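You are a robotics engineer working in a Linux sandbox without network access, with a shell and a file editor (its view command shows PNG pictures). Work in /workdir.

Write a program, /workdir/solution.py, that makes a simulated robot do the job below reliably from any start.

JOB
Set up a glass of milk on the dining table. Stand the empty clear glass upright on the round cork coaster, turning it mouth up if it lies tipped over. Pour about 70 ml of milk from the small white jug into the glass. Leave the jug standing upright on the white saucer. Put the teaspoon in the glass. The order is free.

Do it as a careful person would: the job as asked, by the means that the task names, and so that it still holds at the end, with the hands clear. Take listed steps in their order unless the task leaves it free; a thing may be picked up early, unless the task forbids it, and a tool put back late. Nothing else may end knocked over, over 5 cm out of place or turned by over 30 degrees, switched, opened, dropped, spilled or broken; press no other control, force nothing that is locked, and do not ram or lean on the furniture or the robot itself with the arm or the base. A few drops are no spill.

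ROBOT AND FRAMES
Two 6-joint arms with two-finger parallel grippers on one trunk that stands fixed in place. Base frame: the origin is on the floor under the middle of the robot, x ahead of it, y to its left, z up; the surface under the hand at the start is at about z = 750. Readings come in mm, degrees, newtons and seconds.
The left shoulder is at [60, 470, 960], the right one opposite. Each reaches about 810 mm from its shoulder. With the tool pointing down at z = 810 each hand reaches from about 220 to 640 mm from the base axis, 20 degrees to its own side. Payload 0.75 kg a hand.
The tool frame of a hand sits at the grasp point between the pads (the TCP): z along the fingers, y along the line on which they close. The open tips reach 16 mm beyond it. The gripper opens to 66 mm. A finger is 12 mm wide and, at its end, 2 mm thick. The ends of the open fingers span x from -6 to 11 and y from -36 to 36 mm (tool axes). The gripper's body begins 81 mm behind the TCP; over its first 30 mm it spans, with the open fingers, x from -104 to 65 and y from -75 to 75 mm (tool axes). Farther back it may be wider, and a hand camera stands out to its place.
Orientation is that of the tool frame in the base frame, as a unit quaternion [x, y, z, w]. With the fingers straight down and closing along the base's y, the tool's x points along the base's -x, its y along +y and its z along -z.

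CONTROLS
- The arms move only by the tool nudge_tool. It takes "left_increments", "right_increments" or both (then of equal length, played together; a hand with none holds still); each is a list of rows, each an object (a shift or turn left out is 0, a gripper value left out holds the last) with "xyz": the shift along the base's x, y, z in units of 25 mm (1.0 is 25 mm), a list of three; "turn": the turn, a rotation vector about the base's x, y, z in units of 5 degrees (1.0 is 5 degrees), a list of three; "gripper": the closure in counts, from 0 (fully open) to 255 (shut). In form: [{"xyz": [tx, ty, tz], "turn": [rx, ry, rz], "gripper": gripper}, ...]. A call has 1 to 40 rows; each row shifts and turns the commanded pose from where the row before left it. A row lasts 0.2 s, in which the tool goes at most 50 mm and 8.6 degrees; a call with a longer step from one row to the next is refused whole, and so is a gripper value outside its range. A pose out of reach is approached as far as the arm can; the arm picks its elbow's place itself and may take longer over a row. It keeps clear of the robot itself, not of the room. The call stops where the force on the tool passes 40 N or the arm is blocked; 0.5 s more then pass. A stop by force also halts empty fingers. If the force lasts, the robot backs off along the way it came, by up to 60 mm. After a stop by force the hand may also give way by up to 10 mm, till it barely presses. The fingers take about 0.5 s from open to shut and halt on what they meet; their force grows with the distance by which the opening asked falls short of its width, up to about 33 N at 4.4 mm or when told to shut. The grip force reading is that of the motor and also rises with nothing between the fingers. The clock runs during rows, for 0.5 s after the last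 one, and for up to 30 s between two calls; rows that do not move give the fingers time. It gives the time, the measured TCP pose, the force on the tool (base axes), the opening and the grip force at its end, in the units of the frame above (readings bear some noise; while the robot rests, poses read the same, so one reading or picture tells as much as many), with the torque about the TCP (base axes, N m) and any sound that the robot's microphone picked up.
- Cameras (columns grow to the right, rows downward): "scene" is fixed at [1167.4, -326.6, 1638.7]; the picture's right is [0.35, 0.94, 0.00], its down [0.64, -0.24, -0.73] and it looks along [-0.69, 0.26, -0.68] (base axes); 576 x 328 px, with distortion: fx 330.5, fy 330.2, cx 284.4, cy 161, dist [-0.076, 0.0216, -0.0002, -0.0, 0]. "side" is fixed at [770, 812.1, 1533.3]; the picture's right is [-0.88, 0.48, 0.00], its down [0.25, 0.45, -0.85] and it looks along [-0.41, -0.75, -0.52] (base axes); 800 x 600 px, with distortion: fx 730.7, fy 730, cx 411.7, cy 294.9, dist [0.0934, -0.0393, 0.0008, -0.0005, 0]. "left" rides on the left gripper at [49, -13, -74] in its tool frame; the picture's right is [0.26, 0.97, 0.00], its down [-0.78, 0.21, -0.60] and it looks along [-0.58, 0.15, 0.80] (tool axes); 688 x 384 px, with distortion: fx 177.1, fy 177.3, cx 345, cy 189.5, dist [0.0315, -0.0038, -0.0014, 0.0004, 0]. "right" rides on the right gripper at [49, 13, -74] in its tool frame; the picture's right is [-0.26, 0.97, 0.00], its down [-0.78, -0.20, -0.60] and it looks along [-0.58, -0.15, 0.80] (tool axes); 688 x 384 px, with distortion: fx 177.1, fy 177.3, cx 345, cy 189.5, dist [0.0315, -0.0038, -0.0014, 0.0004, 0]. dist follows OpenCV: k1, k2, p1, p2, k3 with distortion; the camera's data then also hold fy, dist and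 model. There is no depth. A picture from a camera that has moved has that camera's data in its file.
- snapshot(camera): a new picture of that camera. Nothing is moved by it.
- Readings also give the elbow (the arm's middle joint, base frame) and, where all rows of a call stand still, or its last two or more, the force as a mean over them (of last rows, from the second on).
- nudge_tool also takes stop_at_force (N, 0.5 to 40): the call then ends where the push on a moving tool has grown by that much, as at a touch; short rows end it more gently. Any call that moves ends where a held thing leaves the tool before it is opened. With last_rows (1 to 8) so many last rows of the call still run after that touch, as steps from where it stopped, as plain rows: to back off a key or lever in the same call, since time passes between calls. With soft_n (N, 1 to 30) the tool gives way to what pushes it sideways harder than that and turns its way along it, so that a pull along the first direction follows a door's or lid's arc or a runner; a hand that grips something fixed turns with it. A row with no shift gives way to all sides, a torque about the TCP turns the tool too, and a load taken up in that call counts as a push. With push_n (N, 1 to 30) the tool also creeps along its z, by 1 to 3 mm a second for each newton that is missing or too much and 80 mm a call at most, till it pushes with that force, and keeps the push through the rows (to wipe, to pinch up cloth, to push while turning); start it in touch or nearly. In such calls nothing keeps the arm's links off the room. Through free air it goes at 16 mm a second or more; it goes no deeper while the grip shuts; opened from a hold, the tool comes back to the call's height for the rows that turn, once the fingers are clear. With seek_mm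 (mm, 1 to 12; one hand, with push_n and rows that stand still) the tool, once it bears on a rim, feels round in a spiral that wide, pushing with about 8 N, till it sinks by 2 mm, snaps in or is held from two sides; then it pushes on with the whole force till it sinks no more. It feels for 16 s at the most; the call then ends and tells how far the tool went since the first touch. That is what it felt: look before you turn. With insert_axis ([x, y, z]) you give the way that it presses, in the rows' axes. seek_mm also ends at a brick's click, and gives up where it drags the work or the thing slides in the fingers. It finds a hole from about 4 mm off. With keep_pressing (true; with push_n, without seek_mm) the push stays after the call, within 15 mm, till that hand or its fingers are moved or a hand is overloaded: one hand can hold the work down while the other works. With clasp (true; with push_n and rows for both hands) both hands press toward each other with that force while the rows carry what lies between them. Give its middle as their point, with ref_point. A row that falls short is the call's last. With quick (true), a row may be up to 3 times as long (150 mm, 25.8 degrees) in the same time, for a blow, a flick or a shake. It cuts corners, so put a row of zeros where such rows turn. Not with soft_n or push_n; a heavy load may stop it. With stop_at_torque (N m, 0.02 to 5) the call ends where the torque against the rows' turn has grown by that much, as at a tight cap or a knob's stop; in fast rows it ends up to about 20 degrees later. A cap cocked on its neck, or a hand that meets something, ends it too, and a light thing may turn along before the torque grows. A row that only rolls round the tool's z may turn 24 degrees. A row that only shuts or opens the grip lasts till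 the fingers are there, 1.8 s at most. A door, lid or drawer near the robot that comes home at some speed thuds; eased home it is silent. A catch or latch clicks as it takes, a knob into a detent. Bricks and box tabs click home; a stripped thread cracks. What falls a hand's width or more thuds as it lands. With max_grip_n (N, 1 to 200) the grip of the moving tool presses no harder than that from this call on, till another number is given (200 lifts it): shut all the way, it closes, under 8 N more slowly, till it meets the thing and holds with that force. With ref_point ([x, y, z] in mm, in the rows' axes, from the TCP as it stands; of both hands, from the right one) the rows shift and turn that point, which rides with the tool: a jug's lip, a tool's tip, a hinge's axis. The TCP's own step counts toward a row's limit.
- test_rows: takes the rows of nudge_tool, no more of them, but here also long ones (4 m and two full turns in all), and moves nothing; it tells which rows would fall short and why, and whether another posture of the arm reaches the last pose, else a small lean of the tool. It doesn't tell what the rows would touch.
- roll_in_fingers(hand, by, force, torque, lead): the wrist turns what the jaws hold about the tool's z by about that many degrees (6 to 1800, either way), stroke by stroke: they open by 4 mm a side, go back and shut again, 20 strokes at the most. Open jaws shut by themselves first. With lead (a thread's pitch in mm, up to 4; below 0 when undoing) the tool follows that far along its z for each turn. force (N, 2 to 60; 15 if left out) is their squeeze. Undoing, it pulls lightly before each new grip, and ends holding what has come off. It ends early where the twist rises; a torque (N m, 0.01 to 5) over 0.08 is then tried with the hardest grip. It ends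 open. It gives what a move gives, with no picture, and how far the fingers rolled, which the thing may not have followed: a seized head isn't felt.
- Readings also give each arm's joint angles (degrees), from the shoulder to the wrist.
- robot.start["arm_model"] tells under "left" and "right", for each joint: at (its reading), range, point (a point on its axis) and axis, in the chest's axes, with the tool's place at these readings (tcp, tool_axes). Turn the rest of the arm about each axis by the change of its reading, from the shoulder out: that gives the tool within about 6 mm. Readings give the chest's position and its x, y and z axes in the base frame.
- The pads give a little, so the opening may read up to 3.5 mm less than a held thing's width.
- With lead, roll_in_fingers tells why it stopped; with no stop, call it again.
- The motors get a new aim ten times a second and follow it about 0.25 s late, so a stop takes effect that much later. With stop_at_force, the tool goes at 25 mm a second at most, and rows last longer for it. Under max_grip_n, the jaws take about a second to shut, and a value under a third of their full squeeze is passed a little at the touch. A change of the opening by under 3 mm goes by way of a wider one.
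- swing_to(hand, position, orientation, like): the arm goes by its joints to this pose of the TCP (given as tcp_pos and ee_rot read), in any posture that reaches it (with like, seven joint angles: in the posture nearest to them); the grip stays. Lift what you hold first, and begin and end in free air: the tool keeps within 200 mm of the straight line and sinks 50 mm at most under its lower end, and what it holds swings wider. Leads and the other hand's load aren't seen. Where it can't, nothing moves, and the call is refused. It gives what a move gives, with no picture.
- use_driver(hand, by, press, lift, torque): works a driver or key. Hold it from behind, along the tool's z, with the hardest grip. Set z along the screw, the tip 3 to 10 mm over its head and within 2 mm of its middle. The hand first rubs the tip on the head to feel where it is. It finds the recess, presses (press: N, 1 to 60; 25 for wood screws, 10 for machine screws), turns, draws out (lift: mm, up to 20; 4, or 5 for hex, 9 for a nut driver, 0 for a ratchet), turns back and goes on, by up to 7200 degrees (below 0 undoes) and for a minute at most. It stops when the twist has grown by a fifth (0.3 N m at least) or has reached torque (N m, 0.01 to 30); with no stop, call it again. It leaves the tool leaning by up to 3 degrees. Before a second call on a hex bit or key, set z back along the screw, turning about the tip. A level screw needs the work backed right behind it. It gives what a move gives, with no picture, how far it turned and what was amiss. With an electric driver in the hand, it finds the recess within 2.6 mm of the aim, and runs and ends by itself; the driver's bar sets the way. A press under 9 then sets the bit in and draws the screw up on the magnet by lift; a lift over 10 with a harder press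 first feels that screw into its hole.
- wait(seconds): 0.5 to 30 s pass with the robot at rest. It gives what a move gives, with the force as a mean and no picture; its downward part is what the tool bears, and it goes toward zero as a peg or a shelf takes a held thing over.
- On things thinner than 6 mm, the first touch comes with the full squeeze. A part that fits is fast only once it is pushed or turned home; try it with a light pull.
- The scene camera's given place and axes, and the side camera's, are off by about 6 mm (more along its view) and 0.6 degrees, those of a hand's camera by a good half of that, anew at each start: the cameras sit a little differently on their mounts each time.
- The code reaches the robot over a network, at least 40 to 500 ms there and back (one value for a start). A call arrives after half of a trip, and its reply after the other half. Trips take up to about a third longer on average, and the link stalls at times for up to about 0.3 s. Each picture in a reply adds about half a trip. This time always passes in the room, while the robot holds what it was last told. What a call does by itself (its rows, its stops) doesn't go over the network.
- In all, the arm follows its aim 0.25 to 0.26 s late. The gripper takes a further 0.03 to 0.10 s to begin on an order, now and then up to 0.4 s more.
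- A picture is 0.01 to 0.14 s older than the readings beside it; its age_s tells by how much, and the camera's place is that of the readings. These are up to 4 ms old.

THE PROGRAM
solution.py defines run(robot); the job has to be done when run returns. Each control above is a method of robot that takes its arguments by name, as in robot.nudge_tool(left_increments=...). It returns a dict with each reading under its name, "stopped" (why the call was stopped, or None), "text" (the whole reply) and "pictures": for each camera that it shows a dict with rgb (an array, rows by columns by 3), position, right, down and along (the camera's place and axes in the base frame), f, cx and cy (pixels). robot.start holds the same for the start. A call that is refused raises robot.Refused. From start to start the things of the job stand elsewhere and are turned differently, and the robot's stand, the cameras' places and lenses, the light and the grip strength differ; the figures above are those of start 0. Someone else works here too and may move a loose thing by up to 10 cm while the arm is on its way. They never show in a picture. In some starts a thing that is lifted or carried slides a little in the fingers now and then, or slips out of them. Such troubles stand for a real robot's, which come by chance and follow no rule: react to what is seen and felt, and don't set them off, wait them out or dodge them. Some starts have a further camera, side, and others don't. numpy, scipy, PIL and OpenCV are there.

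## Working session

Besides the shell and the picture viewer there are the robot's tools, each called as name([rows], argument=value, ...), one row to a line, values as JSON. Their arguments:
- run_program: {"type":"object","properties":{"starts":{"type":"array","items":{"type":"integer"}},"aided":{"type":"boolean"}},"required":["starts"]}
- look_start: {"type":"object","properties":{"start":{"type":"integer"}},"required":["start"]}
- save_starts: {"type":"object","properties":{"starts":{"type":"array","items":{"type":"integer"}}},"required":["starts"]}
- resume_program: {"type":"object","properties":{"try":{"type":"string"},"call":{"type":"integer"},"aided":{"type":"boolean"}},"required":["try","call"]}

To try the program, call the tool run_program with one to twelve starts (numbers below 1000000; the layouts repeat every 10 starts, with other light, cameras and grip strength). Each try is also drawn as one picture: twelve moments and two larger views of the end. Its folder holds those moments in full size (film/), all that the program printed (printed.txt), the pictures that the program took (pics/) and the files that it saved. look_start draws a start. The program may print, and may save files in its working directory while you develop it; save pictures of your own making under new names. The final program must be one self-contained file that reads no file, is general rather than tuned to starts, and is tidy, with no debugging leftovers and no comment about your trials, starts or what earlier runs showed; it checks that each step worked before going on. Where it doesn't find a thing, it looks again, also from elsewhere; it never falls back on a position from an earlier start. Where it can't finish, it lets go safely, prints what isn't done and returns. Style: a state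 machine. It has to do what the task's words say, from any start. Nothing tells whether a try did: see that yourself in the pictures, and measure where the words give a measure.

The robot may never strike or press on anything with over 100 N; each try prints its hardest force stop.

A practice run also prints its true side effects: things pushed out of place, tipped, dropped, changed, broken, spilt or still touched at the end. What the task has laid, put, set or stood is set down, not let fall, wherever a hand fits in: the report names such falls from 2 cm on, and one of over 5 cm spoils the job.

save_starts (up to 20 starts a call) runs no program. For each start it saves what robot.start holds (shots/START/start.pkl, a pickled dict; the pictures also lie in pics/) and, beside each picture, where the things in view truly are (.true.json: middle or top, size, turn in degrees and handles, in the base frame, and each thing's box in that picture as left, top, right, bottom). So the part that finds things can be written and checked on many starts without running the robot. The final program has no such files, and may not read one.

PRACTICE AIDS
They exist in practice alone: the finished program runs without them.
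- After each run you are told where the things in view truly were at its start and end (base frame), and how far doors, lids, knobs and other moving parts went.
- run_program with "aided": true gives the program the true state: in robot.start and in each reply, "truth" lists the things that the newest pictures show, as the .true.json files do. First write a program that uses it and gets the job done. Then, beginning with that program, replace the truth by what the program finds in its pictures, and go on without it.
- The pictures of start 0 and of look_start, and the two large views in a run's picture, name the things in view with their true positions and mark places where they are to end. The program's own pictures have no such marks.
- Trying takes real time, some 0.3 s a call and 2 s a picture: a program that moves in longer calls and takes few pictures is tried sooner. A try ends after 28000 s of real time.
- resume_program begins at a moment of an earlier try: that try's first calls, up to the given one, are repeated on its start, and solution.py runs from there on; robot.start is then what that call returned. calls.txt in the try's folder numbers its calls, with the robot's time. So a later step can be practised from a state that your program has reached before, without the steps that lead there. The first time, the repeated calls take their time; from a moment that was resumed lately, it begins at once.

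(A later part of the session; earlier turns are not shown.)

```bash
cd /workdir && cat src/i_plan.py src/j_errands.py
```

```text
# ---------------------------------------------------------------- planning

PLATFORM_FRONT, PLATFORM_TOP, POST_FRONT = 195.0, 805.0, 40.0
CARRY_HEIGHT, HOVER_HEIGHT = 28.0, 135.0
POUR_TILTS = (0, 20, 30, 42, 55, 68, 80)

RESERVE = 4.0       # the ease that a step planned ahead needs beyond that of a step taken at once

Pick = namedtuple('Pick', 'ease hand thing grasp')


class Goal:
    """Where to take a held thing: its poses from the arrival to the end, relative to a base or to the room.

    The kind is 'rest', 'pour' or 'dip'; leads_on tells whether the job can go on from there."""

    def __init__(self, kind, steps, base, yaw, leads_on=lambda: True, cost=0.0):
        self.kind, self.steps, self.base, self.yaw, self.leads_on, self.cost = kind, steps, base, yaw, leads_on, cost
        self.lookouts = []

    def placed(self, pose):
        return pose.shifted(self.base.pose.p) if self.base else pose

    @property
    def poses(self):
        return [self.placed(step) for step in self.steps]


def pouring(yaw, tilt):
    """The jug's pose from the foot of the glass; its lip comes over the glass as it tilts."""
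    back, above = np.interp(tilt, (0, 20, 30), (80, 58, 12)), np.interp(tilt, (0, 20, 30, 55), (38, 44, 48, 25))
    R = rot_z(yaw) @ rot_y(-tilt)
    return Pose(back * towards(yaw) + (GLASS_HEIGHT + above) * UP - R @ JUG_LIP, R)


def dipping(yaw, pitch, height):
    """The spoon's pose from the foot of the glass, with the tip of its bowl at this height."""
    R = rot_z(yaw) @ rot_y(pitch)
    return Pose(18 * towards(yaw) + height * UP - R @ SPOON_TIP, R)


def joint_line(hand, start, end):
    count = 1
    while True:
        path = np.linspace(start, end, count + 1)
        poses = [hand.forward(q) for q in path]
        longest = max(max(np.divide(a.gap(b), (28, 6))) for a, b in zip(poses, poses[1:]))
        if longest < 1:
            return list(path[1:])
        count = max(count + 1, int(count * longest))


def joint_path(hand, poses, least=-8.0):
    """The joint readings along tool poses, or None where the arm cannot follow them."""
    path = [hand.wanted]
    for pose in poses:
        path.append(hand.solve(pose))
        if hand.slack(path[-1]) < min(least, hand.slack(path[0]) - 1) or np.abs(path[-1] - path[-2]).max() > 30:
            return None
    return path[1:]


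class Planner:
    """Chooses grasps, goals and ways that the arms can follow without touching anything."""

    def __init__(self, scene):
        self.scene = scene
        self.tried, self.blind = [], []     # tool poses of the picks so far, and of lookouts that showed nothing

    def room(self, hand, q, opening, load=None, held=None, spare=(), alone=False):
        """The least distance from an arm and its load to anything else.

        Spare names things that may be touched; the fingers and the load may then touch the table as well."""
        centres, radii = hand.balls(q, opening)
        body = slice(2 * len(FINGER_BALLS), len(radii))
        if load:
            centres = np.vstack([centres, (hand.true_pose(q) @ held)(load.skin)])
            radii = np.r_[radii, np.zeros(len(load.skin))]
        gaps = [(centres[:, 2] - TABLE - radii)[body if spare else slice(None)],
                np.maximum(centres[:, 0] - PLATFORM_FRONT, centres[:, 2] - PLATFORM_TOP) - radii,
                np.maximum(centres[:, 0] - POST_FRONT, np.abs(centres[:, 1]) - 60) - radii]
        for thing in self.scene.things:
            riding = thing.holder is hand or (load and load in (thing, thing.base))
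            if thing.place and not riding and thing not in spare:
                near = np.linalg.norm(centres - thing.centre, axis=1) < 180
                gaps.append(thing.distance(centres[near]) - radii[near])
        if not alone:
            other = self.scene.other(hand)
            others, sizes = other.balls(other.q, other.width)
            gaps.append((np.linalg.norm(centres[:, None] - others, axis=2) - sizes).min(axis=1) - radii - 15)
        return np.concatenate(gaps).min()

    def is_clear(self, hand, path, margin):
        def room(q):
            return self.room(hand, q, hand.width, hand.load, hand.load and hand.load.place)
        least = min(margin, room(hand.wanted) - 2, room(path[-1]) - 2)
        return all(room(q) > least for q in path)

    def swing(self, hand, pose):
        """A way for a hand by its joints, with the arm raised as far as need be."""
        start, end = hand.wanted, hand.solve(pose)
        for first, last in sorted(itertools.product((0, 12, 25, 40), repeat=2), key=sum):
            corners = [start, start - [0, first, 0, 0, 0, 0], end - [0, last, 0, 0, 0, 0], end]
            path = [q for a, b in zip(corners, corners[1:]) if (a != b).any() for q in joint_line(hand, a, b)] or [end]
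            lows = [(c[:, 2] - r).min() for c, r in (hand.balls(q, hand.width) for q in [start] + path)]
            if min(lows) > min(lows[0], lows[-1], TABLE + HOVER_HEIGHT) - 8 and self.is_clear(hand, path, 30):
                return path
        raise Setback(f'there is no free way for the {hand.side} hand')

    def carry(self, hand, pose):
        """A way that takes the hand's load to this pose, as low and as short as can be."""
        load = hand.load
        middle = Pose(load.middle)
        grip = (load.place @ middle).inverse()
        start, end = hand.target @ load.place @ middle, pose @ middle
        twist = start.twist_to(end)
        across = unit(np.cross(UP, twist[:3]))
        ways = itertools.product((0, 20, 50, 100), (0, 50, -50, 100, -100, 160, -160, 230, -230), (0, 180))
        for rise, aside, spin in sorted(ways, key=lambda way: 4 * way[0] + abs(way[1]) + way[2]):
            via = start.nudged(twist / 2).turned(spin * UP).shifted(aside * across)
            corners = [start] + [corner.shifted(rise * UP) for corner in (start, via, end)] + [end]
            poses = [p @ grip for a, b in zip(corners, corners[1:]) if sum(a.gap(b)) > 0.1 for p in a.line_to(b, 12, 4)]
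            path = joint_path(hand, poses or [end @ grip], -4.0)
            if path and self.is_clear(hand, path, 16):
                return path
        if load is self.scene.spoon:
            return self.swing(hand, end @ grip)
        raise Setback(f'there is no free way for the {load.name}')

    @staticmethod
    def approach(hand, thing, grasp):
        """The tool's poses for a grasp: high above it, just before it and at it."""
        at = thing.pose @ grasp.tool
        before = at.shifted(-(grasp.depth + 20) * at.R[:, 2])
        rise = max(TABLE + HOVER_HEIGHT - min(before(FINGER_TIP)[2], before(HAND_BALLS[:, :3])[:, 2].min() - 17), 10)
        return [before.shifted(rise * (UP + 0.2 * towards(heading(hand.shoulder - at.p)))), before, at]

    def picks(self, thing):
        """The grasps that a hand can reach, the easiest first."""
        found = []
        for grasp, hand in itertools.product(thing.grasps(), self.scene.hands):
            at = thing.pose @ grasp.tool
            if hand.slack(hand.solve(at)) < 0 or sum(sum(at.gap(other)) < 30 for other in self.tried) > 2:
                continue
            path = np.array([hand.solve(pose) for pose in self.approach(hand, thing, grasp)])
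            slack = min(map(hand.slack, path))
            if slack > 0 and np.abs(np.diff(path, axis=0)).max() < 60:
                room = min(self.room(hand, q, thing.opening, spare=[thing], alone=True)
                           for q in (*path, path[:2].mean(axis=0)))
                if room > 3:
                    found.append(Pick(min(slack, 1.5 * (room - 3), 25), hand, thing, grasp))
        return sorted(found, key=lambda pick: pick.grasp.cost - pick.ease)

    def served(self, hand, thing, held, goals, least, start):
        """The goals that are easy enough for a thing held like this, each with its ease, the easiest first."""
        grip, rated = held.inverse(), []
        for goal in self.suited(held, goals):
            if hand.slack(hand.solve(goal.placed(goal.steps[-1]) @ grip)) < least:
                continue
            path = np.array([hand.solve(pose @ grip) for pose in goal.poses])
            slack = min(*map(hand.slack, path), 25)
            if slack >= least and np.abs(np.diff(path, axis=0)).max() < 50:
                rated.append((np.abs(path[0] - start).sum() / 30 - slack + goal.cost, slack, goal, path))
        for _, slack, goal, path in sorted(rated, key=lambda entry: entry[0]):
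            spare = [thing, goal.base, self.scene.coaster if goal.base is self.scene.glass else None]
            rooms = [self.room(hand, q, 20, thing, held, spare, True) for q in path]
            rooms.append(self.room(hand, path[-1], 20, spare=[thing], alone=True) + 8)
            if min(rooms) > 12 + least / 2 and goal.leads_on():
                yield slack, goal

    def best_goal(self, hand, goals, least):
        """The easiest of the goals to which the hand can carry its load, in view of the other hand if need be."""
        held = hand.load.place
        for _, goal in itertools.islice(self.served(hand, hand.load, held, goals, least, hand.q), 8):
            with contextlib.suppress(Setback):
                way, work = self.carry(hand, goal.poses[0]), [hand.solve(pose @ held.inverse()) for pose in goal.poses]
                if goal.kind != 'rest':
                    goal.lookouts = self.lookouts(self.scene.other(hand), way, work)
                if goal.kind == 'rest' or goal.lookouts:
                    return goal
        return None

    def best_pick(self, thing, goals, least, least_of_pick):
        """The pick that serves one of the goals best, or None."""
        rated = []
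        for pick in [pick for pick in self.picks(thing) if pick.ease >= least_of_pick][:16] if goals else ():
            if rated and max(rated)[0] >= pick.ease - pick.grasp.cost:
                break
            start = pick.hand.solve(thing.pose @ pick.grasp.tool)
            served = next(self.served(pick.hand, thing, pick.grasp.held, goals, least, start), None)
            if served:
                rated.append((min(served[0], pick.ease) - pick.grasp.cost, len(rated), pick))
        return max(rated)[2] if rated else None

    @staticmethod
    def suited(held, goals):
        """Milk is poured with the fingers by the jug's handle, and a spoon dipped with them near its end."""
        tip = held.inverse()(FINGER_TIP)
        fit = {'rest': True, 'pour': abs(heading(tip)) < 60, 'dip': tip[0] < -28}
        return [goal for goal in goals if fit[goal.kind]]

    def lookouts(self, hand, way, work):
        """Poses from which a hand sees the milk in the glass while the other comes this way and works there."""
        worker, glass, found = self.scene.other(hand), self.scene.glass, []
        screens = [thing for thing in self.scene.known() if thing not in (glass, self.scene.coaster)]
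        for yaw, lean, distance in itertools.product(range(0, 360, 12), (42, 52), (165, 230, 320)):
            R = pointing(yaw, lean)
            pose = Pose(glass.centre - R @ [22, 0, distance], R)
            q, eye = hand.solve(pose), (pose @ hand.mount).p
            if hand.slack(q) < 2 or any(pose.gap(other)[0] < 60 for other in self.blind):
                continue
            rooms, views, marks = [], [], np.vstack(far_edges(glass, eye, (GLASS_FLOOR + 6, GLASS_FLOOR + 20)))
            for q_worker in work + way[::3]:
                with supposing(worker, q=q_worker):
                    rooms.append(self.room(hand, q, FULL_OPENING))
                    if len(views) < len(work):
                        views.append(before_wood(eye, marks, [worker] + screens).mean())
            if min(rooms) > 20 and min(views) > 0.7:
                merit = min(hand.slack(q), 15) + min(*rooms, 45) / 2 + 60 * min(views) + lean / 4 - distance / 4
                found.append((merit, pose))
        return [pose for _, pose in sorted(found, key=lambda entry: -entry[0])]


# ---------------------------------------------------------------- what to move next, and where

LANDING_TILT = 8.0
SPOTS = [np.array([x, y, TABLE]) for x in range(290, 500, 50) for y in range(-450, 310, 50)]


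class Errands:
    """The goals for each thing from which the job can be finished with a given ease."""

    def __init__(self, planner, least):
        self.planner, self.scene, self.least = planner, planner.scene, least

    def due(self):
        """The things that may bring the job forward now."""
        scene = self.scene
        if scene.glass.pose.tilt > 45:
            return [scene.glass, scene.jug, scene.spoon]
        if not scene.poured:
            return [scene.glass, scene.jug] if not scene.glass_is_placed() else [scene.jug, scene.glass]
        left = [(scene.jug, scene.jug_is_placed()), (scene.glass, scene.glass_is_placed()),
                (scene.spoon, scene.spoon.base)]
        return [thing for thing, done in left if not done][:1]

    def choices(self, thing):
        """The direct goals for a thing, and those on the bare table that serve as a stop on the way."""
        scene, can = self.scene, self.can
        if thing is scene.glass:
            direct = self.onto(scene.coaster, thing, self.can_pour) if not scene.glass_is_placed() else []
            return direct, self.aside(thing, lambda: can(thing, self.onto(scene.coaster, thing)) and self.can_pour())
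        if scene.glass.pose.tilt > 45:
            return [], self.aside(thing, self.frees_glass) if thing.holder or not self.frees_glass() else []
        if thing is scene.spoon:
            direct = self.dips()
        else:
            direct = self.onto(scene.saucer, thing) if scene.poured else self.pours()
        return direct, self.aside(thing, lambda: can(thing, direct))

    def can(self, thing, goals):
        return self.planner.best_pick(thing, goals, self.least + RESERVE, self.least + RESERVE) is not None

    def can_pour(self):
        return self.scene.poured or self.can(self.scene.jug, self.pours())

    def frees_glass(self):
        return any(pick.ease >= self.least + RESERVE for pick in self.planner.picks(self.scene.glass))

    def pours(self):
        return [Goal('pour', [pouring(yaw, tilt) for tilt in POUR_TILTS], self.scene.glass, yaw)
                for yaw in range(0, 360, 15)]

    def dips(self):
        return [Goal('dip', [dipping(yaw, pitch, z) for z in (GLASS_HEIGHT + 22, GLASS_FLOOR)], self.scene.glass, yaw)
                for yaw in range(0, 360, 15) for pitch in (65, 72)]

    def onto(self, base, thing, test=None):
        """Where the arm is too short, a vessel comes down on the near edge of its foot and settles from there."""
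        upright = self.rests(thing, base.top * UP, base, range(0, 360, 15), test)
        shoulder = min((hand.shoulder for hand in self.scene.hands), key=partial(apart, base.pose.p))
        near = towards(heading(shoulder - base.pose.p))
        lean = partial(Pose.turned, vector=LANDING_TILT * np.cross(UP, near))
        return upright + [Goal('rest', [lean(step, about=step.p + 30 * near) for step in goal.steps], base, goal.yaw,
                               goal.leads_on, 6.0) for goal in upright]

    def aside(self, thing, test=None):
        others = [other for other in self.scene.things if other.place and other is not thing and not other.base]
        free = [spot for spot in SPOTS if all(other.distance(spot + 10 * UP) > 65 for other in others)]
        return [goal for spot in free for goal in self.rests(thing, spot, None, range(0, 360, 30), test)]

    def nearby(self, thing):
        """Lists of goals on the bare table for a held thing, from right beneath it to farther off."""
        pose, spots = thing.pose, self.aside(thing)
        beneath = self.rests(thing, np.r_[pose.p[:2], TABLE], None, [pose.yaw], None, 12.0)
        return [beneath] + [[goal for goal in spots if apart(goal.steps[0].p, pose.p) < way] for way in (70, 150, 900)]

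    def rests(self, thing, point, base, yaws, test, height=CARRY_HEIGHT):
        """Goals that set a thing down at a point, provided that the test then holds."""
        @lru_cache(None)
        def holds(yaw):
            with supposing(thing, place=Pose(point + (base.pose.p if base else 0), rot_z(yaw)), holder=None):
                return not test or test()

        return [Goal('rest', [Pose(point + z * UP, rot_z(yaw)) for z in (height, 0)], base, yaw,
                     partial(holds, 0 if thing is self.scene.glass else yaw)) for yaw in yaws]
```

```bash
cd /workdir && cat src/k_moves.py src/l_job.py
```

```text
# ---------------------------------------------------------------- moves

PARKING = (300, 430, 1060, 30, 0)


def post(hand, x, y, z, yaw, lean):
    """A pose given for the right hand, with y outward and the yaw towards the middle; mirrored for the left."""
    return Pose([x, -y * hand.sign, z], pointing(yaw * hand.sign, lean))


class Moves:
    """The moves and checks that the states are made of. Each raises a Setback where it fails."""

    def __init__(self, robot):
        self.robot, self.scene = robot, Scene(robot)
        self.planner = Planner(self.scene)

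    def swing(self, hand, pose):
        hand.run(self.planner.swing(hand, pose))

    @staticmethod
    def glide(hand, pose, step=8.0, within=None):
        """Takes the tool straight to a pose."""
        path = joint_path(hand, hand.target.line_to(pose, step, step / 3), -14.0)
        if not path:
            raise Setback(f'a pose is out of reach of the {hand.side} arm')
        hand.run(path)
        if within:
            hand.settle(within)

    def bring(self, hand, pose, step=5.0, within=1.5):
        """Takes the hand's load straight to a pose."""
        self.glide(hand, pose @ hand.load.place.inverse(), step, within)
        self.check_grip(hand)

    def carry(self, hand, pose):
        """Takes the hand's load to a pose by a free way, looking now and then."""
        path, reach = self.planner.carry(hand, pose), hand.load.reach()
        for stretch in np.array_split(path, 1 + len(path) // 14):
            self.check_hold(hand, min(reach - 4, hand.load.secure))
            hand.run(stretch)
            self.check_grip(hand)
            self.watch(hand)

    def withdraw(self, hand):
        while hand.way_out:
            self.glide(hand, hand.way_out[-1])
            hand.way_out.pop()

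    def park(self, hand):
        pose = post(hand, *PARKING)
        if not hand.load and hand.pose.gap(pose)[0] > 40:
            self.swing(hand, pose)

    def sweep(self, hand, places):
        """The views from these places; a hand with a load looks from where it is."""
        if hand.load:
            return [self.scene.look(hand)[0]]
        self.park(self.scene.other(hand))
        hand.grip(FULL_OPENING)
        views = []
        for place in places:
            with contextlib.suppress(Setback):
                self.swing(hand, post(hand, *place))
                views += [self.scene.look(hand)[0]] * hand.aligned
        return views

    @staticmethod
    def press_down(hand, height, give, deepest=-30.0):
        """Lowers the tool in small steps until it trails by give, or by more where that comes early.

        height() is the gap that is thought to be left."""
        pose, bias = hand.target, hand.bias.copy()
        for _ in range(16):
            pose = pose.shifted(-3 * UP)
            hand.run([hand.solve(pose)])
            hand.bias = bias.copy()
            if hand.pose.p[2] - pose.p[2] > give + np.clip(1.5 * height(), 0, 7) or height() < deepest:
                if height() > 9:
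                    break
                return
        raise Setback(f'the {hand.side} hand did not come down where it should')

    def watch(self, hand, *needed):
        """Looks, and stops the work if a thing has gone from its place or the needed things are not seen."""
        for _ in range(2):
            view, seen = self.scene.look(hand)
            unseen = [thing for thing in needed if thing not in seen]
            if not unseen:
                break
        for thing in self.scene.known():
            if not thing.holder and (thing in unseen or thing.misses >= 3):
                self.scene.lose(thing)
                raise Setback(f'the {thing.name} is not seen where it was')
        return view

    @staticmethod
    def is_gripping(hand):
        return hand.width > hand.load.thinnest

    def check_grip(self, hand):
        if not self.is_gripping(hand):
            raise Setback(f'the {hand.load.name} is not between the fingers')

    @staticmethod
    def check_hold(hand, least):
        if hand.load.reach() < least:
            raise Setback(f'the {hand.load.name} has slid in the fingers')

    def let_go(self, hand):
        """Opens the fingers and draws them back the way they point."""
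        hand.grip(hand.load.opening)
        back = hand.pose.shifted(-(hand.load.reach() + 20) * hand.pose.R[:, 2])
        hand.way_out = [back.shifted(35 * UP), back]

    def look_on(self, hand, goal):
        """Posts a hand where it will see the glass while the other takes its load to a goal there."""
        for pose in goal.lookouts:
            with contextlib.suppress(Setback):
                way = self.planner.swing(hand, pose)
                break
        else:
            raise Setback(f'the {hand.side} hand finds no place to watch the glass from')
        hand.grip(FULL_OPENING)
        hand.run(way)
        self.watch(hand)
        if self.scene.glass.misses:
            self.watch_glass(hand)

    def watch_glass(self, observer):
        try:
            return self.watch(observer, self.scene.glass)
        except Setback:
            self.planner.blind.append(observer.pose)
            raise


# ---------------------------------------------------------------- the job

MILK_WANTED, MILK_MARGIN, MILK_PER_DEGREE, STEEPEST = 70.0, 3.0, 5.4, 88.0
SURVEY = ((380, 220, 1080, 30, 0), (300, 120, 1020, 30, 0), (460, 220, 1000, -30, 0), (480, 300, 1000, 60, 15),
          (300, 340, 1000, 60, 0))
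SURVEY_SHIFTS = ((0, 0, 0, 0, 0), (40, -70, -20, -25, 12), (10, 120, -20, -50, 8))
EASES = ((14, 14), (14, 7), (10, 7), (7, 7), (14, 1), (7, 1), (1, 1))     # asked of a goal and of the pick for it
MOST_SETBACKS, MOST_PICKS, MOST_TRIES = 24, 22, 3


class Job(Moves):
    """The state machine. Each state is a method that returns the next state, or None at the end."""

    def __init__(self, robot):
        super().__init__(robot)
        self.setbacks, self.picks, self.tries, self.inspected = 0, 0, 0, False
        self.pick, self.goal, self.tilted = None, None, 0.0

    def run(self):
        state = self.calibrate
        while state:
            try:
                state = state()
            except Setback as setback:
                print(f'Setback: {setback}.')
                self.setbacks += 1
                state = self.recover if self.setbacks < MOST_SETBACKS else self.give_up

    @property
    def worker(self):
        return self.pick.hand

    def calibrate(self):
        """Finds each camera's place on its hand from the fingers, seen against the bright room."""
        for hand in self.scene.hands:
            for lean in (50, 65, 35):
                if hand.mount is hand.given_mount:
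                    self.swing(hand, post(hand, 450, 470, 1170, 0, lean))
                    views = [hand.photograph(self.scene.belief)]
                    hand.grip(24)
                    views.append(hand.photograph(self.scene.belief))
                    hand.grip(FULL_OPENING)
                    mount, share = fit_mount(hand.mount, views)
                    hand.mount = mount if share > 0.65 else hand.mount
        return self.survey

    def survey(self):
        """Looks over the table from several places, and from others while something is missing."""
        scene = self.scene
        for shift in SURVEY_SHIFTS:
            views = []
            for hand in scene.hands:
                views += self.sweep(hand, [np.add(place, shift) for place in SURVEY])
                if not scene.other(hand).aligned:
                    scene.find(views, scene.landmarks)
            scene.find(views, scene.things)
            if not scene.missing() and all(hand.aligned for hand in scene.hands):
                return self.decide
            if scene.holding():
                return self.put_down
        print('Not found: ' + ', '.join(thing.name for thing in scene.missing()) + '.')
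        return self.give_up

    def decide(self):
        """Chooses the next step."""
        scene = self.scene
        if scene.missing():
            return self.survey
        if scene.holding():
            return self.deliver
        due = Errands(self.planner, 0).due()
        if not due:
            return self.finish if self.inspected else self.inspect
        for least, least_of_pick, thing, goals in self.options(due) if self.picks < MOST_PICKS else ():
            self.pick = self.planner.best_pick(thing, goals, least, least_of_pick)
            if self.pick:
                return self.take
        print('No way to go on was found.')
        return self.give_up

    def options(self, things):
        """The things' goals, from easy to hard. A stop on the way ranks the lower, the more a thing has made."""
        order = sorted(itertools.product(range(len(EASES)), (False, True), things),
                       key=lambda option: option[0] + option[1] * (0.5 + 2 * option[2].stops))
        errands = lru_cache(None)(lambda least, thing: Errands(self.planner, least).choices(thing))
        for level, stop, thing in order:
            yield (*EASES[level], thing, errands(EASES[level][0], thing)[stop])

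    def take(self):
        _, hand, thing, grasp = self.pick
        scene, stations = self.scene, partial(self.planner.approach, hand, thing, grasp)
        self.picks, self.tries, self.inspected = self.picks + 1, 0, False
        self.planner.tried.append(stations()[2])
        self.planner.blind = []
        self.park(scene.other(hand))
        self.swing(hand, stations()[0])
        self.watch(hand)
        hand.grip(thing.opening)
        self.glide(hand, stations()[0], 12.0, 3.0)
        self.watch(hand, thing)
        hand.way_out = stations()[:1]
        self.glide(hand, stations()[1], 10.0, 1.5)
        self.watch(hand, thing)
        self.glide(hand, stations()[1], 5.0, 1.2)
        hand.way_out = stations()[:2]
        self.reach_in(hand, thing, grasp)
        hand.grip(0)
        scene.attach(thing, hand, grasp)
        self.check_grip(hand)
        hand.way_out = []
        self.watch(hand)
        self.glide(hand, hand.target.shifted(CARRY_HEIGHT * UP), 5.0, 2.0)
        self.check_grip(hand)
        scene.belief.loosen(thing, thing.freedom(thing.pose, 2, 7))
        self.watch(hand)
        return self.deliver

    def reach_in(self, hand, thing, grasp):
        """Goes the last way to a grasp: round a vessel's wall, or down to the table on both sides of the spoon."""
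        at = thing.pose @ grasp.tool
        self.glide(hand, at.shifted(-(grasp.depth + 4) * at.R[:, 2]), 5.0, 1.0)
        self.watch(hand, thing)
        at = thing.pose @ grasp.tool
        if thing is self.scene.spoon:
            self.glide(hand, at.shifted(6 * UP), 3.0, 1.0)
            self.press_down(hand, lambda: hand.pose.p[2] - at.p[2], 4.0)
            return
        self.glide(hand, at, 4.0)
        if hand.pose.gap(at)[0] > 11:
            raise Setback(f'the fingers met the {thing.name} too early')
        hand.settle(1.0, 3)

    def deliver(self):
        """Chooses a goal for the thing as it lies in the fingers, and carries it there."""
        hand, thing, other = self.worker, self.worker.load, self.scene.other(self.worker)
        if thing.reach() < thing.secure or self.tries == MOST_TRIES:
            return self.put_down
        self.tries += 1
        self.park(other)
        self.goal = goal = self.choose_goal(hand, thing)
        if not goal:
            return self.put_down
        if goal.kind != 'rest':
            self.look_on(other, goal)
        elif not goal.base and not (thing is self.scene.glass and thing.pose.tilt > 45):
            thing.stops += 1
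        self.carry(hand, goal.poses[0])
        return {'rest': self.set_down, 'pour': self.pour, 'dip': self.dip}[goal.kind]

    def choose_goal(self, hand, thing):
        for least, _, _, goals in self.options([thing]):
            goal = self.planner.best_goal(hand, goals, least - RESERVE)
            if goal:
                return goal
        return None

    def put_down(self):
        """Takes the held thing to the nearest free place, so that it can be picked up anew."""
        hand = self.worker
        nearby = Errands(self.planner, 0).nearby(hand.load)
        found = (self.planner.best_goal(hand, goals, -4) for goals in nearby[int(hand.load.pose.tilt > 30):])
        self.goal = next(filter(None, found), nearby[0][0])
        self.carry(hand, self.goal.poses[0])
        return self.set_down

    def set_down(self):
        hand, goal = self.worker, self.goal
        thing = hand.load
        self.bring(hand, goal.poses[0], 6.0, 2.0)
        self.watch(hand, *[goal.base] * bool(goal.base))
        hand.way_out = [hand.target]
        self.bring(hand, goal.poses[1].shifted(12 * UP))
        self.watch(hand)
        self.bring(hand, goal.poses[1].shifted(9 * UP), 3.0, 1.0)
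        floor = goal.poses[1](thing.corners)[:, 2].min()
        self.press_down(hand, lambda: thing.pose(thing.corners)[:, 2].min() - floor, thing.give)
        self.let_go(hand)
        pose = thing.pose
        self.scene.lay(thing, Pose([*pose.p[:2], TABLE], rot_z(pose.yaw)))
        self.watch(hand)
        self.withdraw(hand)
        self.watch(hand, thing)
        return self.decide

    def pour(self):
        """Tilts the jug step by step, while the other hand reads the level in the glass."""
        scene, hand, goal = self.scene, self.worker, self.goal
        observer = scene.other(hand)
        for tilt in POUR_TILTS[:3]:
            self.check_hold(hand, scene.jug.secure)
            self.bring(hand, goal.placed(pouring(goal.yaw, tilt)), 6.0, 2.0)
            hand.way_out.append(hand.target)
            self.watch_glass(observer)
            self.watch(hand)
        while scene.milk < MILK_WANTED - MILK_MARGIN and tilt < STEEPEST:
            self.check_hold(hand, scene.jug.secure - 3)
            step = max(0.55 * (MILK_WANTED - scene.milk) / MILK_PER_DEGREE, self.tilted - 5 - tilt)
            tilt += np.clip(step, 0.7, 3.0)
            self.tilted = max(self.tilted, tilt)
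            self.bring(hand, goal.placed(pouring(goal.yaw, tilt)), 3.0, 2.5)
            self.watch(hand)
            self.read_level(observer)
        scene.poured, scene.jug.stops, self.tries = True, 0, 0
        self.withdraw(hand)
        self.read_level(observer)
        self.watch(hand)
        return self.deliver

    def read_level(self, observer):
        """Reads the milk in the glass until it has stopped rising."""
        scene = self.scene
        for _ in range(6):
            before = scene.milk
            self.robot.wait(seconds=2.0)
            scene.milk = milk_in(scene.glass, self.watch_glass(observer))
            scene.glass.filled |= scene.milk > 0
            if scene.milk < before + 1.5 or scene.milk > MILK_WANTED:
                return

    def dip(self):
        """Lowers the spoon until its bowl stands on the bottom of the glass, and lets it lean on the rim."""
        scene, hand, goal = self.scene, self.worker, self.goal
        spoon, observer = scene.spoon, scene.other(hand)
        self.bring(hand, goal.poses[0], 6.0, 2.0)
        self.watch_glass(observer)
        self.watch(hand)
        self.bring(hand, goal.poses[0])
        hand.way_out = [hand.target]
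        self.bring(hand, goal.poses[1].shifted(45 * UP))
        self.watch_glass(observer)
        self.bring(hand, goal.poses[1].shifted(8 * UP))
        self.press_down(hand, lambda: spoon.pose(SPOON_TIP)[2] - goal.poses[1](SPOON_TIP)[2], spoon.give, -5.0)
        self.check_dipped(observer)
        self.let_go(hand)
        scene.lay(spoon, goal.placed(dipping(goal.yaw, SPOON_LEAN, GLASS_FLOOR)))
        spoon.place, spoon.base = scene.glass.pose.inverse() @ spoon.pose, scene.glass
        self.withdraw(hand)
        self.check_dipped(observer)
        return self.decide

    def check_dipped(self, observer):
        scene = self.scene
        if dark_share(scene.glass, self.watch_glass(observer), scene.milk) < 0.02:
            self.planner.blind.append(observer.pose)
            if not scene.spoon.holder:
                scene.lose(scene.spoon)
            raise Setback('the teaspoon is not seen in the milk')

    def inspect(self):
        """Looks the finished work over once more, so that whatever has moved is put right."""
        self.inspected = True
        return self.survey

    def recover(self):
        """Gives up a thing that has left the fingers, and backs out of where the hands are."""
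        for hand in self.scene.hands:
            if hand.load and not self.is_gripping(hand):
                thing = hand.load
                hand.grip(thing.opening)
                hand.way_out = hand.way_out or [hand.pose.shifted(70 * UP)]
                self.scene.lose(thing)
            self.withdraw(hand)
        return self.decide

    def give_up(self):
        """Backs out and sets down what is held."""
        for _ in range(3):
            with contextlib.suppress(Setback):
                self.recover()
                if self.scene.holding():
                    self.put_down()
                    self.set_down()
        return self.finish

    def finish(self):
        """Draws the hands back and tells how things stand."""
        for hand in self.scene.hands * 2:
            with contextlib.suppress(Setback):
                self.withdraw(hand)
                self.park(hand)
        scene = self.scene
        steps = {'the glass on the coaster': scene.glass_is_placed(),
                 f'about {MILK_WANTED:.0f} ml of milk in the glass': abs(scene.milk - MILK_WANTED) < 12,
                 'the jug on the saucer': scene.jug_is_placed(), 'the teaspoon in the glass': scene.spoon.base}
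        left = [step for step, done in steps.items() if not done]
        print('Not done: ' + '; '.join(left) + '.' if left else 'Done.', f'The glass holds {scene.milk:.0f} ml.')


def run(robot):
    Job(robot).run()
```

```bash
cd /workdir && cat src/c_shapes.py src/e_things.py src/h_scene.py
```

```text
# ---------------------------------------------------------------- shapes, each in its own frame with z up

JUG_HEIGHTS = np.array([0, 5.9, 13.9, 21.8, 29.7, 37.7, 47.6, 57.5, 67.4, 75.3, 83.2, 91.2, 99.1])
JUG_RADII = np.array([27.3, 30.1, 32.9, 35.5, 37.4, 37.8, 36.5, 34.2, 31.7, 30.2, 29.9, 30.7, 31.4])
JUG_LIP = np.array([-39.5, 0.0, 99.1])
GLASS_HEIGHT, GLASS_RIM, GLASS_FOOT, GLASS_FLOOR, GLASS_WALL = 92.0, 38.6, 34.1, 12.0, 1.8
COASTER_RADIUS, COASTER_TOP = 49.2, 6.0
SAUCER_RADIUS, SAUCER_RIM, SAUCER_WELL = 75.3, 18.3, 6.0
SPOON_HANDLE = np.array([[-70, 3.0, 2.8], [-66, 4.6, 3.2], [-50, 4.3, 3.6], [-20, 3.2, 8.6], [10, 2.0, 13.8],
                         [29, 3.2, 13.0]])     # place along the spoon, half the width, height
SPOON_TIP = np.array([69.2, 0.0, 9.7])
SPOON_LEAN = 54.0                              # its slope when it leans in the glass


def jug_parts():
    """The jug, with its handle along x and its spout opposite."""
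    angle = np.r_[np.arange(-180, -60, 12), np.arange(-60, 60, 6), np.arange(60, 180, 12)]
    body = []
    for z, radius in zip(JUG_HEIGHTS, JUG_RADII):
        r = radius + 8.1 * max(0.0, (z - 75.2) / 23.9) ** 0.84 * np.exp(-(angle / 19.0) ** 2)
        body.append(np.c_[-r * np.cos(np.radians(angle)), r * np.sin(np.radians(angle)), np.full(len(r), z)])
    sweep = np.radians([122, 95, 70, 45, 20, -5, -30, -55, -80, -108])
    reach = np.array([27.8, 26.8, 28.0, 29.1, 28.9, 27.3, 25.0, 25.8, 30.0, 36.5])
    spine = np.c_[44 + reach * np.cos(sweep), 0 * sweep, 60 + reach * np.sin(sweep)]
    across = np.cross(unit(np.gradient(spine, axis=0)), [0, 1, 0])
    oval = ring(1.0, 0.0, 12)
    oval = np.sign(oval) * np.abs(oval) ** 0.7
    handle = [p + 4.0 * oval[:, :1] * n + 6.7 * oval[:, 1:2] * [0, 1, 0] for p, n in zip(spine, across)]
    return loft(body) + loft(handle)


def spoon_parts():
    """The teaspoon as it lies, with its bowl towards x."""
    edge = ring(1.0, 0.0, 20) * [22.9, 14.5, 0]
    bowl = np.vstack([edge + [46.3, 0, 9.7], 0.6 * edge + [46.3, 0, 2.6]])
    return [bowl] + loft([np.array([[x, y, h] for y in (-w, w) for h in (z - 2, z)]) for x, w, z in SPOON_HANDLE])


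def tin_parts():
    """The tea tin, a square box with round corners."""
    corner = ring(15.0, 0.0, 16) @ rot_z(11.25).T
    return loft([corner + np.sign(corner) * (half - 15.0) + z * UP for half, z in ((38.5, 0), (37.5, 116))])


def hand_balls():
    """Balls (x, y, z, radius) that cover a hand from its rail to its wrist, in the tool's frame."""
    rail = [[x, y, -88, 17] for x in (-21, 9) for y in (-63, -38, -13, 13, 38, 63)]
    housing = [[x, y, -115, 24] for x in (-90, -62) for y in (-12, 12)]
    cameras = [[52, y, -80, 17] for y in (-12, 12)] + [[38, 0, -100, 20]]
    return np.array(rail + housing + cameras + [[-8, 0, -120, 40], [0, 0, -160, 34], [0, 0, -200, 42]], float)


HAND_BALLS = hand_balls()
FINGER_BALLS = np.array([[3, 2, 12, 5], [3, 3, 3, 7], [3, 5, -9, 10], [8, 8, -26, 11], [-4, 8, -26, 11],
                         [16, 14, -52, 17], [-10, 14, -52, 17]], float)
FINGER_PARTS = [
    np.array([[x, y, z] for z, xs, ys in ((17.5, (-2, 11), (-1, 2.5)), (-55, (-25, 25.5), (4, 29)))
              for x in xs for y in ys]),
    np.array([[x, y, z] for x, z in ((14, -30), (26, -46), (32, -52), (33.5, -59), (29, -68), (20, -95),
                                     (-28, -95), (-25, -55)) for y in (3, 27)])]
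FINGER_TIP = np.array([3.0, 0.0, 16.0])
FINGER_PLANES = [ConvexHull(part).equations for part in FINGER_PARTS]
FINGER_EDGES = np.vstack([np.linspace([10.0, 1.4, 13.7], [19.3, 18.3, -30.0], 14),
                          np.linspace([-1.7, 0.3, 11.6], [-22.0, 5.4, -50.0], 14),
                          np.linspace([7.0, 0.0, 15.7], [1.9, 0.0, 15.1], 5)])


def both_fingers(points, width):
    """Points of one finger, placed for this opening and mirrored onto the other."""
    points = points + [0.0, width / 2, 0.0]
    return np.vstack([points, points * [1, -1, 1]])


# ---------------------------------------------------------------- things

Grasp = namedtuple('Grasp', 'tool held depth cost')
Mark = namedtuple('Mark', 'points normals channel needs_wood')
FACETS = unit([v for v in itertools.product((-2, -1, 0, 1, 2), repeat=3) if np.gcd.reduce(v) == 1])


def cross_matrix(v):
    return np.array([[0, -v[2], v[1]], [v[2], 0, -v[0]], [-v[1], v[0], 0]])


def carried(offset):
    """How a twist about one point reads at another point, offset from it."""
    matrix = np.eye(6)
    matrix[:3, 3:] = -np.radians(cross_matrix(offset))
    return matrix


def wall_pinch(bearing, radius, z, lean, roll):
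    """The tool's pose in a vessel's frame with one finger inside the wall and one outside."""
    R = pointing(bearing + 180, lean, roll)
    return Pose(radius * towards(bearing) + z * UP - R @ FINGER_TIP, R)


def wall_grasp(bearing, radius, rim, depth, lean, hang, roll):
    """A pinch that reaches in at one lean; the vessel then hangs from it at another."""
    tool, held = (wall_pinch(bearing, radius, rim - depth, angle, roll) for angle in (lean, hang))
    return Grasp(tool, held.inverse(), depth, 0.0)


class Thing:
    """An object of known shape. It rests in the room, or rides in the frame of the hand that holds it."""

    size = 6
    name, parts = '', []
    channel, contrast = 'white', 0.06       # where its outline shows, and the least contrast of that
    tone, depth, levels = 'plain', 0.9, ()  # where its body shows, how strongly, and at which heights
    yaws = (0,)                             # the headings that look different
    convincing = 0.5                        # the share of its outline that shows it to be there
    opening, thinnest = 29.0, 1.5           # the fingers' gap to reach round it, and their least gap while it is held
    secure = 17.0                           # how far the fingertips have to reach for a safe hold
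    give = 8.0                              # how far the hand trails once the table bears it

    def __init__(self):
        self.place, self.holder, self.base = None, None, None
        self.lost, self.misses, self.stops = True, 0, 0
        self.corners = np.vstack(self.parts)
        self.planes = np.c_[FACETS, -(self.corners @ FACETS.T).max(axis=0)]
        self.middle = (self.corners.min(axis=0) + self.corners.max(axis=0)) / 2
        surface = np.vstack([np.vstack(np.linspace(*np.split(part, 2), 8)) for part in self.parts])
        self.skin = surface[np.unique(np.round(surface / 12), axis=0, return_index=True)[1]]

    @property
    def pose(self):
        carrier = self.holder or self.base
        return carrier.pose @ self.place if carrier else self.place

    @property
    def centre(self):
        return self.pose(self.middle)

    def rests(self):
        """The ways in which it may lie on the table at the origin."""
        return [Pose(TABLE * UP, rot_z(yaw)) for yaw in self.yaws]

    def freedom(self, pose, length, angle):
        """A spread over those shifts and turns that are open to it and change its looks."""
        if self.holder:
            return np.array([length, length / 3, length, angle, angle, angle / 2], float)
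        return np.array([length, length, 0, 0, 0, angle * (len(self.yaws) > 1 or pose.tilt > 45)], float)

    def links(self):
        """How errors in the estimate of each item move this thing."""
        if not self.holder:
            return [(self, np.eye(6))]
        tool = self.holder.pose
        (hand, matrix), = self.holder.links()
        return [(self, np.kron(np.eye(2), tool.R)), (hand, carried(self.pose.p - tool.p) @ matrix)]

    def spread(self, sizes):
        """The covariance of errors of these sizes; a held thing turns about the fingertips."""
        lever = carried(self.place.p - FINGER_TIP) if self.holder else np.eye(6)
        return lever @ np.diag(np.square(sizes)) @ lever.T

    def correct(self, twist):
        self.place = self.place.nudged(twist)

    def cues(self, rest):
        """What to search for: a channel, how strongly it answers, a height and the parts that show there."""
        return [(self.tone, self.depth, level, self.parts) for level in self.levels]

    def marks(self, view, relative):
        """The sets of its points to look for in a view."""
        return [Mark(*view.silhouette(self.parts, relative), self.channel, True)]

    def grasps(self):
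        """The ways to take hold of it where it rests."""
        return []

    def reach(self):
        """How far the fingertips of its holder reach past its nearest part between them."""
        points = self.place(np.vstack([self.corners, self.skin]))
        between = (np.abs(points[:, 0] - FINGER_TIP[0]) < 16) & (np.abs(points[:, 1]) < 14)
        return FINGER_TIP[2] - points[between, 2].min(initial=FINGER_TIP[2])

    def hides(self, eye, points):
        inside = self.pose.inverse()
        return behind_planes(inside(eye), inside(points), self.planes)

    def distance(self, points):
        """How far points are from the thing's hull, at the least."""
        return (self.pose.inverse()(points) @ self.planes[:, :3].T + self.planes[:, 3]).max(axis=-1)


class Saucer(Thing):
    name, parts = 'saucer', loft([ring(SAUCER_RADIUS - 1.5, SAUCER_RIM - 2, 48), ring(SAUCER_RADIUS, SAUCER_RIM, 48)])
    tone, depth, levels, top = 'white', 2.0, (17,), SAUCER_WELL


class Coaster(Thing):
    name, parts = 'coaster', loft([ring(COASTER_RADIUS, 0, 48), ring(COASTER_RADIUS, COASTER_TOP, 48)])
    channel, tone, depth, levels, top = 'red', 'warm', 1.2, (6,), COASTER_TOP

    def marks(self, view, relative):
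        """Its side may be lit or dark, so its lower edge counts only where the side hardly shows."""
        points, normals = view.silhouette(self.parts, relative)
        side = view.pixels(relative(points)) - view.pixels(relative(points + COASTER_TOP * UP))
        sure = (points[:, 2] > COASTER_TOP / 2) | ((side * normals).sum(axis=1) < 1.8)
        return [Mark(points[sure], normals[sure], self.channel, True)]


class Jug(Thing):
    name, parts = 'jug', jug_parts()
    tone, depth, levels, yaws = 'white', 1.6, (17, 38, 80), range(0, 360, 15)

    def grasps(self):
        return [wall_grasp(side * bearing, 28.5, JUG_LIP[2], 27, 5, -3, roll)._replace(cost=bearing / 40)
                for bearing in (42, 80, 120) for side in (1, -1) for roll in (90, -90)]


class Tin(Thing):
    name, parts = 'tea tin', tin_parts()
    channel, contrast, levels, yaws = 'plain', 0.04, (17, 80, 110), range(0, 90, 15)
    convincing = 0.25


class Spoon(Thing):
    name, parts = 'teaspoon', spoon_parts()
    levels, yaws = (6,), range(0, 360, 8)
    convincing, opening, thinnest, secure, give = 0.4, 20.0, 0.6, 0.0, 4.0

    def grasps(self):
        """Pinches across the handle with the lower fingertip on the table."""
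        found = []
        for x, along, across, yaw in itertools.product((-48, -36, -10, 6), (-36, -18, 0, 18, 36),
                                                       (-26, -13, 0, 13, 26), (0, 180)):
            R = turn([across, along, 0]) @ pointing(yaw)
            height = np.interp(x, SPOON_HANDLE[:, 0], SPOON_HANDLE[:, 2])
            tool = Pose([x, 0, height] - R @ FINGER_TIP, R)
            depth = tool(both_fingers(FINGER_PARTS[0], self.opening))[:, 2].min() / -R[2, 2] + 1.5
            tool = tool.shifted(depth * R[:, 2])
            if depth > 3.0:
                found.append(Grasp(tool, tool.inverse(), depth, abs(along) / 6 + abs(across) / 2))
        return found


class Glass(Thing):
    """The glass shows by thin lines at its rim, its floor and its sides. Lying, it also mirrors a pale veil."""

    name, parts = 'glass', loft([ring(GLASS_FOOT, 0, 48), ring(GLASS_RIM, GLASS_HEIGHT, 48)])
    contrast, depth, levels = 0.045, 0.4, (38,)
    convincing = 0.33
    rim, floor = ring(GLASS_RIM, GLASS_HEIGHT - 0.7, 48), ring(GLASS_FOOT - 0.9, GLASS_FLOOR, 48)
    filled = False

    def rests(self):
        lying = rot_y(90 - np.degrees(np.arctan((GLASS_RIM - GLASS_FOOT) / GLASS_HEIGHT)))
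        flat = Pose([-GLASS_HEIGHT / 2, 0, TABLE + GLASS_FOOT], lying)
        return super().rests() + [Pose(R=rot_z(yaw)) @ flat for yaw in range(0, 360, 10)]

    def grasps(self):
        radius = GLASS_RIM - 2.0
        if self.pose.tilt > 45:
            return [wall_grasp(heading(self.pose.R[2]), radius, GLASS_HEIGHT, 30, 17, 3, roll) for roll in (90, -90)]
        return [wall_grasp(bearing, radius, GLASS_HEIGHT, 27, 4, 3, roll)
                for bearing in range(0, 360, 30) for roll in (90, -90)]

    def hides(self, eye, points):
        """Only its foot does, and what it holds."""
        inside = self.pose.inverse()
        return behind_planes(inside(eye), inside(points), np.vstack([self.planes, [0, 0, 1, -32]]))

    def cues(self, rest):
        if rest.tilt > 45:
            return super().cues(rest)
        return [('rough', 1.2, GLASS_HEIGHT - 1, loft(list(self.rim) + [self.rim[0]]))]

    def marks(self, view, relative):
        lying = (view.pose @ relative).tilt > 45
        points, normals = view.silhouette(self.parts if lying else [np.vstack([self.rim, self.floor])], relative)
        sides = (points[:, 2] < GLASS_HEIGHT - 4) & (lying | (points[:, 2] > GLASS_FLOOR + 4))
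        marks = [Mark(points[sides], normals[sides], 'white' if lying else 'rough', lying),
                 Mark(*view.silhouette([self.rim], relative), 'rough', False)]
        return marks if self.filled else marks + [Mark(*view.silhouette([self.floor], relative), 'rough', True)]


# ---------------------------------------------------------------- the scene as it is known

def inner_radius(level):
    return GLASS_FOOT - GLASS_WALL + (GLASS_RIM - GLASS_FOOT) * level / GLASS_HEIGHT


def far_edges(glass, eye, levels):
    """For each level, points on the far side of a liquid's surface in the glass."""
    away = heading(glass.pose.inverse()(eye)) + 180
    arc = np.array([towards(away + angle) for angle in range(-48, 49, 4)])
    return glass.pose([inner_radius(level) * arc + level * UP for level in levels])


def milk_in(glass, view):
    """Millilitres in the glass, from the far edge of the milk's white surface."""
    levels = np.arange(0.0, 70.0, 0.25)
    pixels = view.project(far_edges(glass, view.pose.p, levels))
    white, plain = (np.median(view.sample(channel, pixels), axis=1) for channel in ('white', 'plain'))
    fall = -ndimage.gaussian_filter1d(white, 4, order=1) * (levels > GLASS_FLOOR) * (levels < 64)
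    edge = np.argmax(fall * (np.minimum.accumulate(plain) > 55)[np.maximum(np.arange(len(levels)) - 16, 0)])
    inside, outside = white[:max(edge - 12, 1)].mean(), white[edge + 16]
    if edge == 0 or inside < 1.4 * outside or inside < 70:
        return 0.0
    return np.pi * inner_radius((levels[edge] + GLASS_FLOOR) / 2) ** 2 * (levels[edge] - GLASS_FLOOR) / 1000


def dark_share(glass, view, milk):
    """The part of the milk's surface that something darker breaks or hides."""
    level = GLASS_FLOOR + 1000 * milk / (np.pi * inner_radius(GLASS_FLOOR + 10) ** 2)
    surface = np.vstack([ring(radius, level, 3 * radius) for radius in range(2, 28, 2)])
    white = view.sample('white', view.project(glass.pose(surface))[None])
    return np.mean(white < 0.5 * np.median(white))


class Scene:
    """The hands and the things, kept up to date by looking."""

    def __init__(self, robot):
        self.hands = [Hand(robot, 'right'), Hand(robot, 'left')]
        self.things = [Saucer(), Coaster(), Jug(), Tin(), Spoon(), Glass()]
        self.saucer, self.coaster, self.jug, self.tin, self.spoon, self.glass = self.things
        self.landmarks = self.things[:3]
        self.belief = Belief(self.hands + self.things)
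        self.milk, self.poured = 0.0, False
        for hand in self.hands:
            self.belief.restart(hand, hand.SPREAD)

    def other(self, hand):
        return self.hands[hand is self.hands[0]]

    def known(self):
        return [thing for thing in self.things if not thing.lost]

    def holding(self):
        return any(hand.load for hand in self.hands)

    def missing(self):
        return [thing for thing in self.things if thing.lost and thing is not self.tin]

    def stands_on(self, thing, base, within):
        if thing.lost or base.lost or thing.holder:
            return False
        return thing.pose.tilt < 20 and apart(thing.pose.p, base.pose.p) < within

    def glass_is_placed(self):
        return self.stands_on(self.glass, self.coaster, 12)

    def jug_is_placed(self):
        return self.stands_on(self.jug, self.saucer, 12)

    def lay(self, thing, pose, length=4.0, angle=5.0):
        """Enters a thing as resting at this pose."""
        if thing.holder:
            thing.holder.load = thing.holder = None
        thing.place, thing.base, thing.lost, thing.misses = pose, None, False, 0
        self.belief.restart(thing, thing.freedom(pose, length, angle))
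        for vessel in (self.glass, self.jug):
            if not (vessel.lost or vessel.holder):
                vessel.place = seated(vessel, vessel.place, self.known())

    def attach(self, thing, hand, grasp):
        """Enters a thing as held, halfway between where it was and how it will hang."""
        before = hand.pose.inverse() @ thing.pose
        thing.place = grasp.held.nudged(grasp.held.twist_to(before) * (thing is not self.spoon) / 2)
        thing.holder, hand.load = hand, thing
        self.belief.restart(thing, thing.freedom(thing.pose, 3, 7))

    def lose(self, thing):
        if thing.holder or thing.base:
            self.lay(thing, thing.pose)
        thing.lost = True

    def look(self, hand):
        """Corrects the estimate by a new picture. Returns the view and the things that it shows in their places."""
        view = hand.photograph(self.belief)
        if not hand.aligned and not self.align(view):
            return view, []
        things, screens = self.known(), self.known() + [self.other(hand)]
        if self.spoon.holder or self.spoon.base:        # off the table its mirroring outline misleads
            things.remove(self.spoon)
        if hand.load in things:
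            self.follow(view, hand.load, screens)
        for thing in things:
            if thing.holder:
                self.belief.loosen(thing, thing.freedom(thing.pose, 0.8, 1.5))
        sighting = self.belief.fit(view, things, screens)
        if self.weak(sighting):
            sighting = self.refit(sighting)
        self.belief.accept(sighting)
        seen = [t for t in sighting.things if sighting.count[t] >= 20 and sighting.support[t] > 0.6 * t.convincing]
        for thing in seen:
            thing.misses = 0
        return view, seen

    def follow(self, view, thing, screens):
        """Finds out whether a held thing has slid in the fingers."""
        places = [thing.place.shifted([0, 0, way]) for way in (0, 7, 14, 21)]
        spread, rated = thing.freedom(thing.pose, 2.5, 5), []
        for place in places:
            with supposing(thing, place=place):
                fit = self.belief.fit(view, [thing], screens, loose={thing: spread})
            rated.append(fit.support[thing] * fit.count[thing] / (fit.count[thing] + 20))
        if max(rated) > max(rated[0] + 0.12, 0.3):
            thing.place = places[np.argmax(rated)]
            self.belief.restart(thing, spread)

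    @staticmethod
    def weak(sighting):
        return [t for t in sighting.things if sighting.count[t] >= 20 and sighting.support[t] < t.convincing]

    def refit(self, sighting):
        """Tries whether the hand is off or things have shifted a little, and leaves out those that are gone."""
        view, screens, things = sighting.view, sighting.screens, list(sighting.things)
        retry = self.belief.fit(view, things, screens, loose={view.hand: 3 * Hand.PASSING})
        if len(self.weak(retry)) + 1 < len(self.weak(sighting)):
            self.belief.loosen(view.hand, np.r_[np.zeros(12), 3 * Hand.PASSING])
            sighting = retry
        sound = [thing for thing in things if thing not in self.weak(sighting)]
        for thing in self.weak(sighting):
            spread = thing.freedom(thing.pose, *((3, 6) if thing.holder else (9, 12)))
            retry = self.belief.fit(view, sound + [thing], screens, loose={thing: spread})
            if retry.count[thing] >= 30 and retry.support[thing] > max(thing.convincing, sighting.support[thing]) + 0.2:
                self.belief.loosen(thing, spread)
            elif sighting.support[thing] < thing.convincing / 2:
                things.remove(thing)
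                thing.misses += sighting.shown[thing] > 0.4
        return self.belief.fit(view, things, screens)

    def align(self, view):
        """Ties a hand's readings to the table by the things that one picture is enough to find."""
        hints = {thing: search([view], thing, []) for thing in self.landmarks}
        hints = {thing: pose for thing, pose in hints.items()
                 if pose and (thing.lost or apart(pose.p, thing.pose.p) < 90)}
        fresh = [thing for thing in hints if thing.lost]
        if len(fresh) < len(hints) or (hints and not self.other(view.hand).aligned):
            for thing in fresh:
                self.lay(thing, hints[thing], 40, 10)
            self.belief.accept(self.belief.fit(view, list(hints), [], hints))
            view.hand.aligned = True
        return view.hand.aligned

    def find(self, views, things):
        """Searches these views for those of the things that are lost or were missed in their places."""
        for thing in things:
            if thing.misses >= 2 and not thing.holder:
                self.lose(thing)
        for thing in things:
            pose = search(views, thing, self.known()) if thing.lost and views else None
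            if pose:
                self.lay(thing, pose, 6, 6)
```

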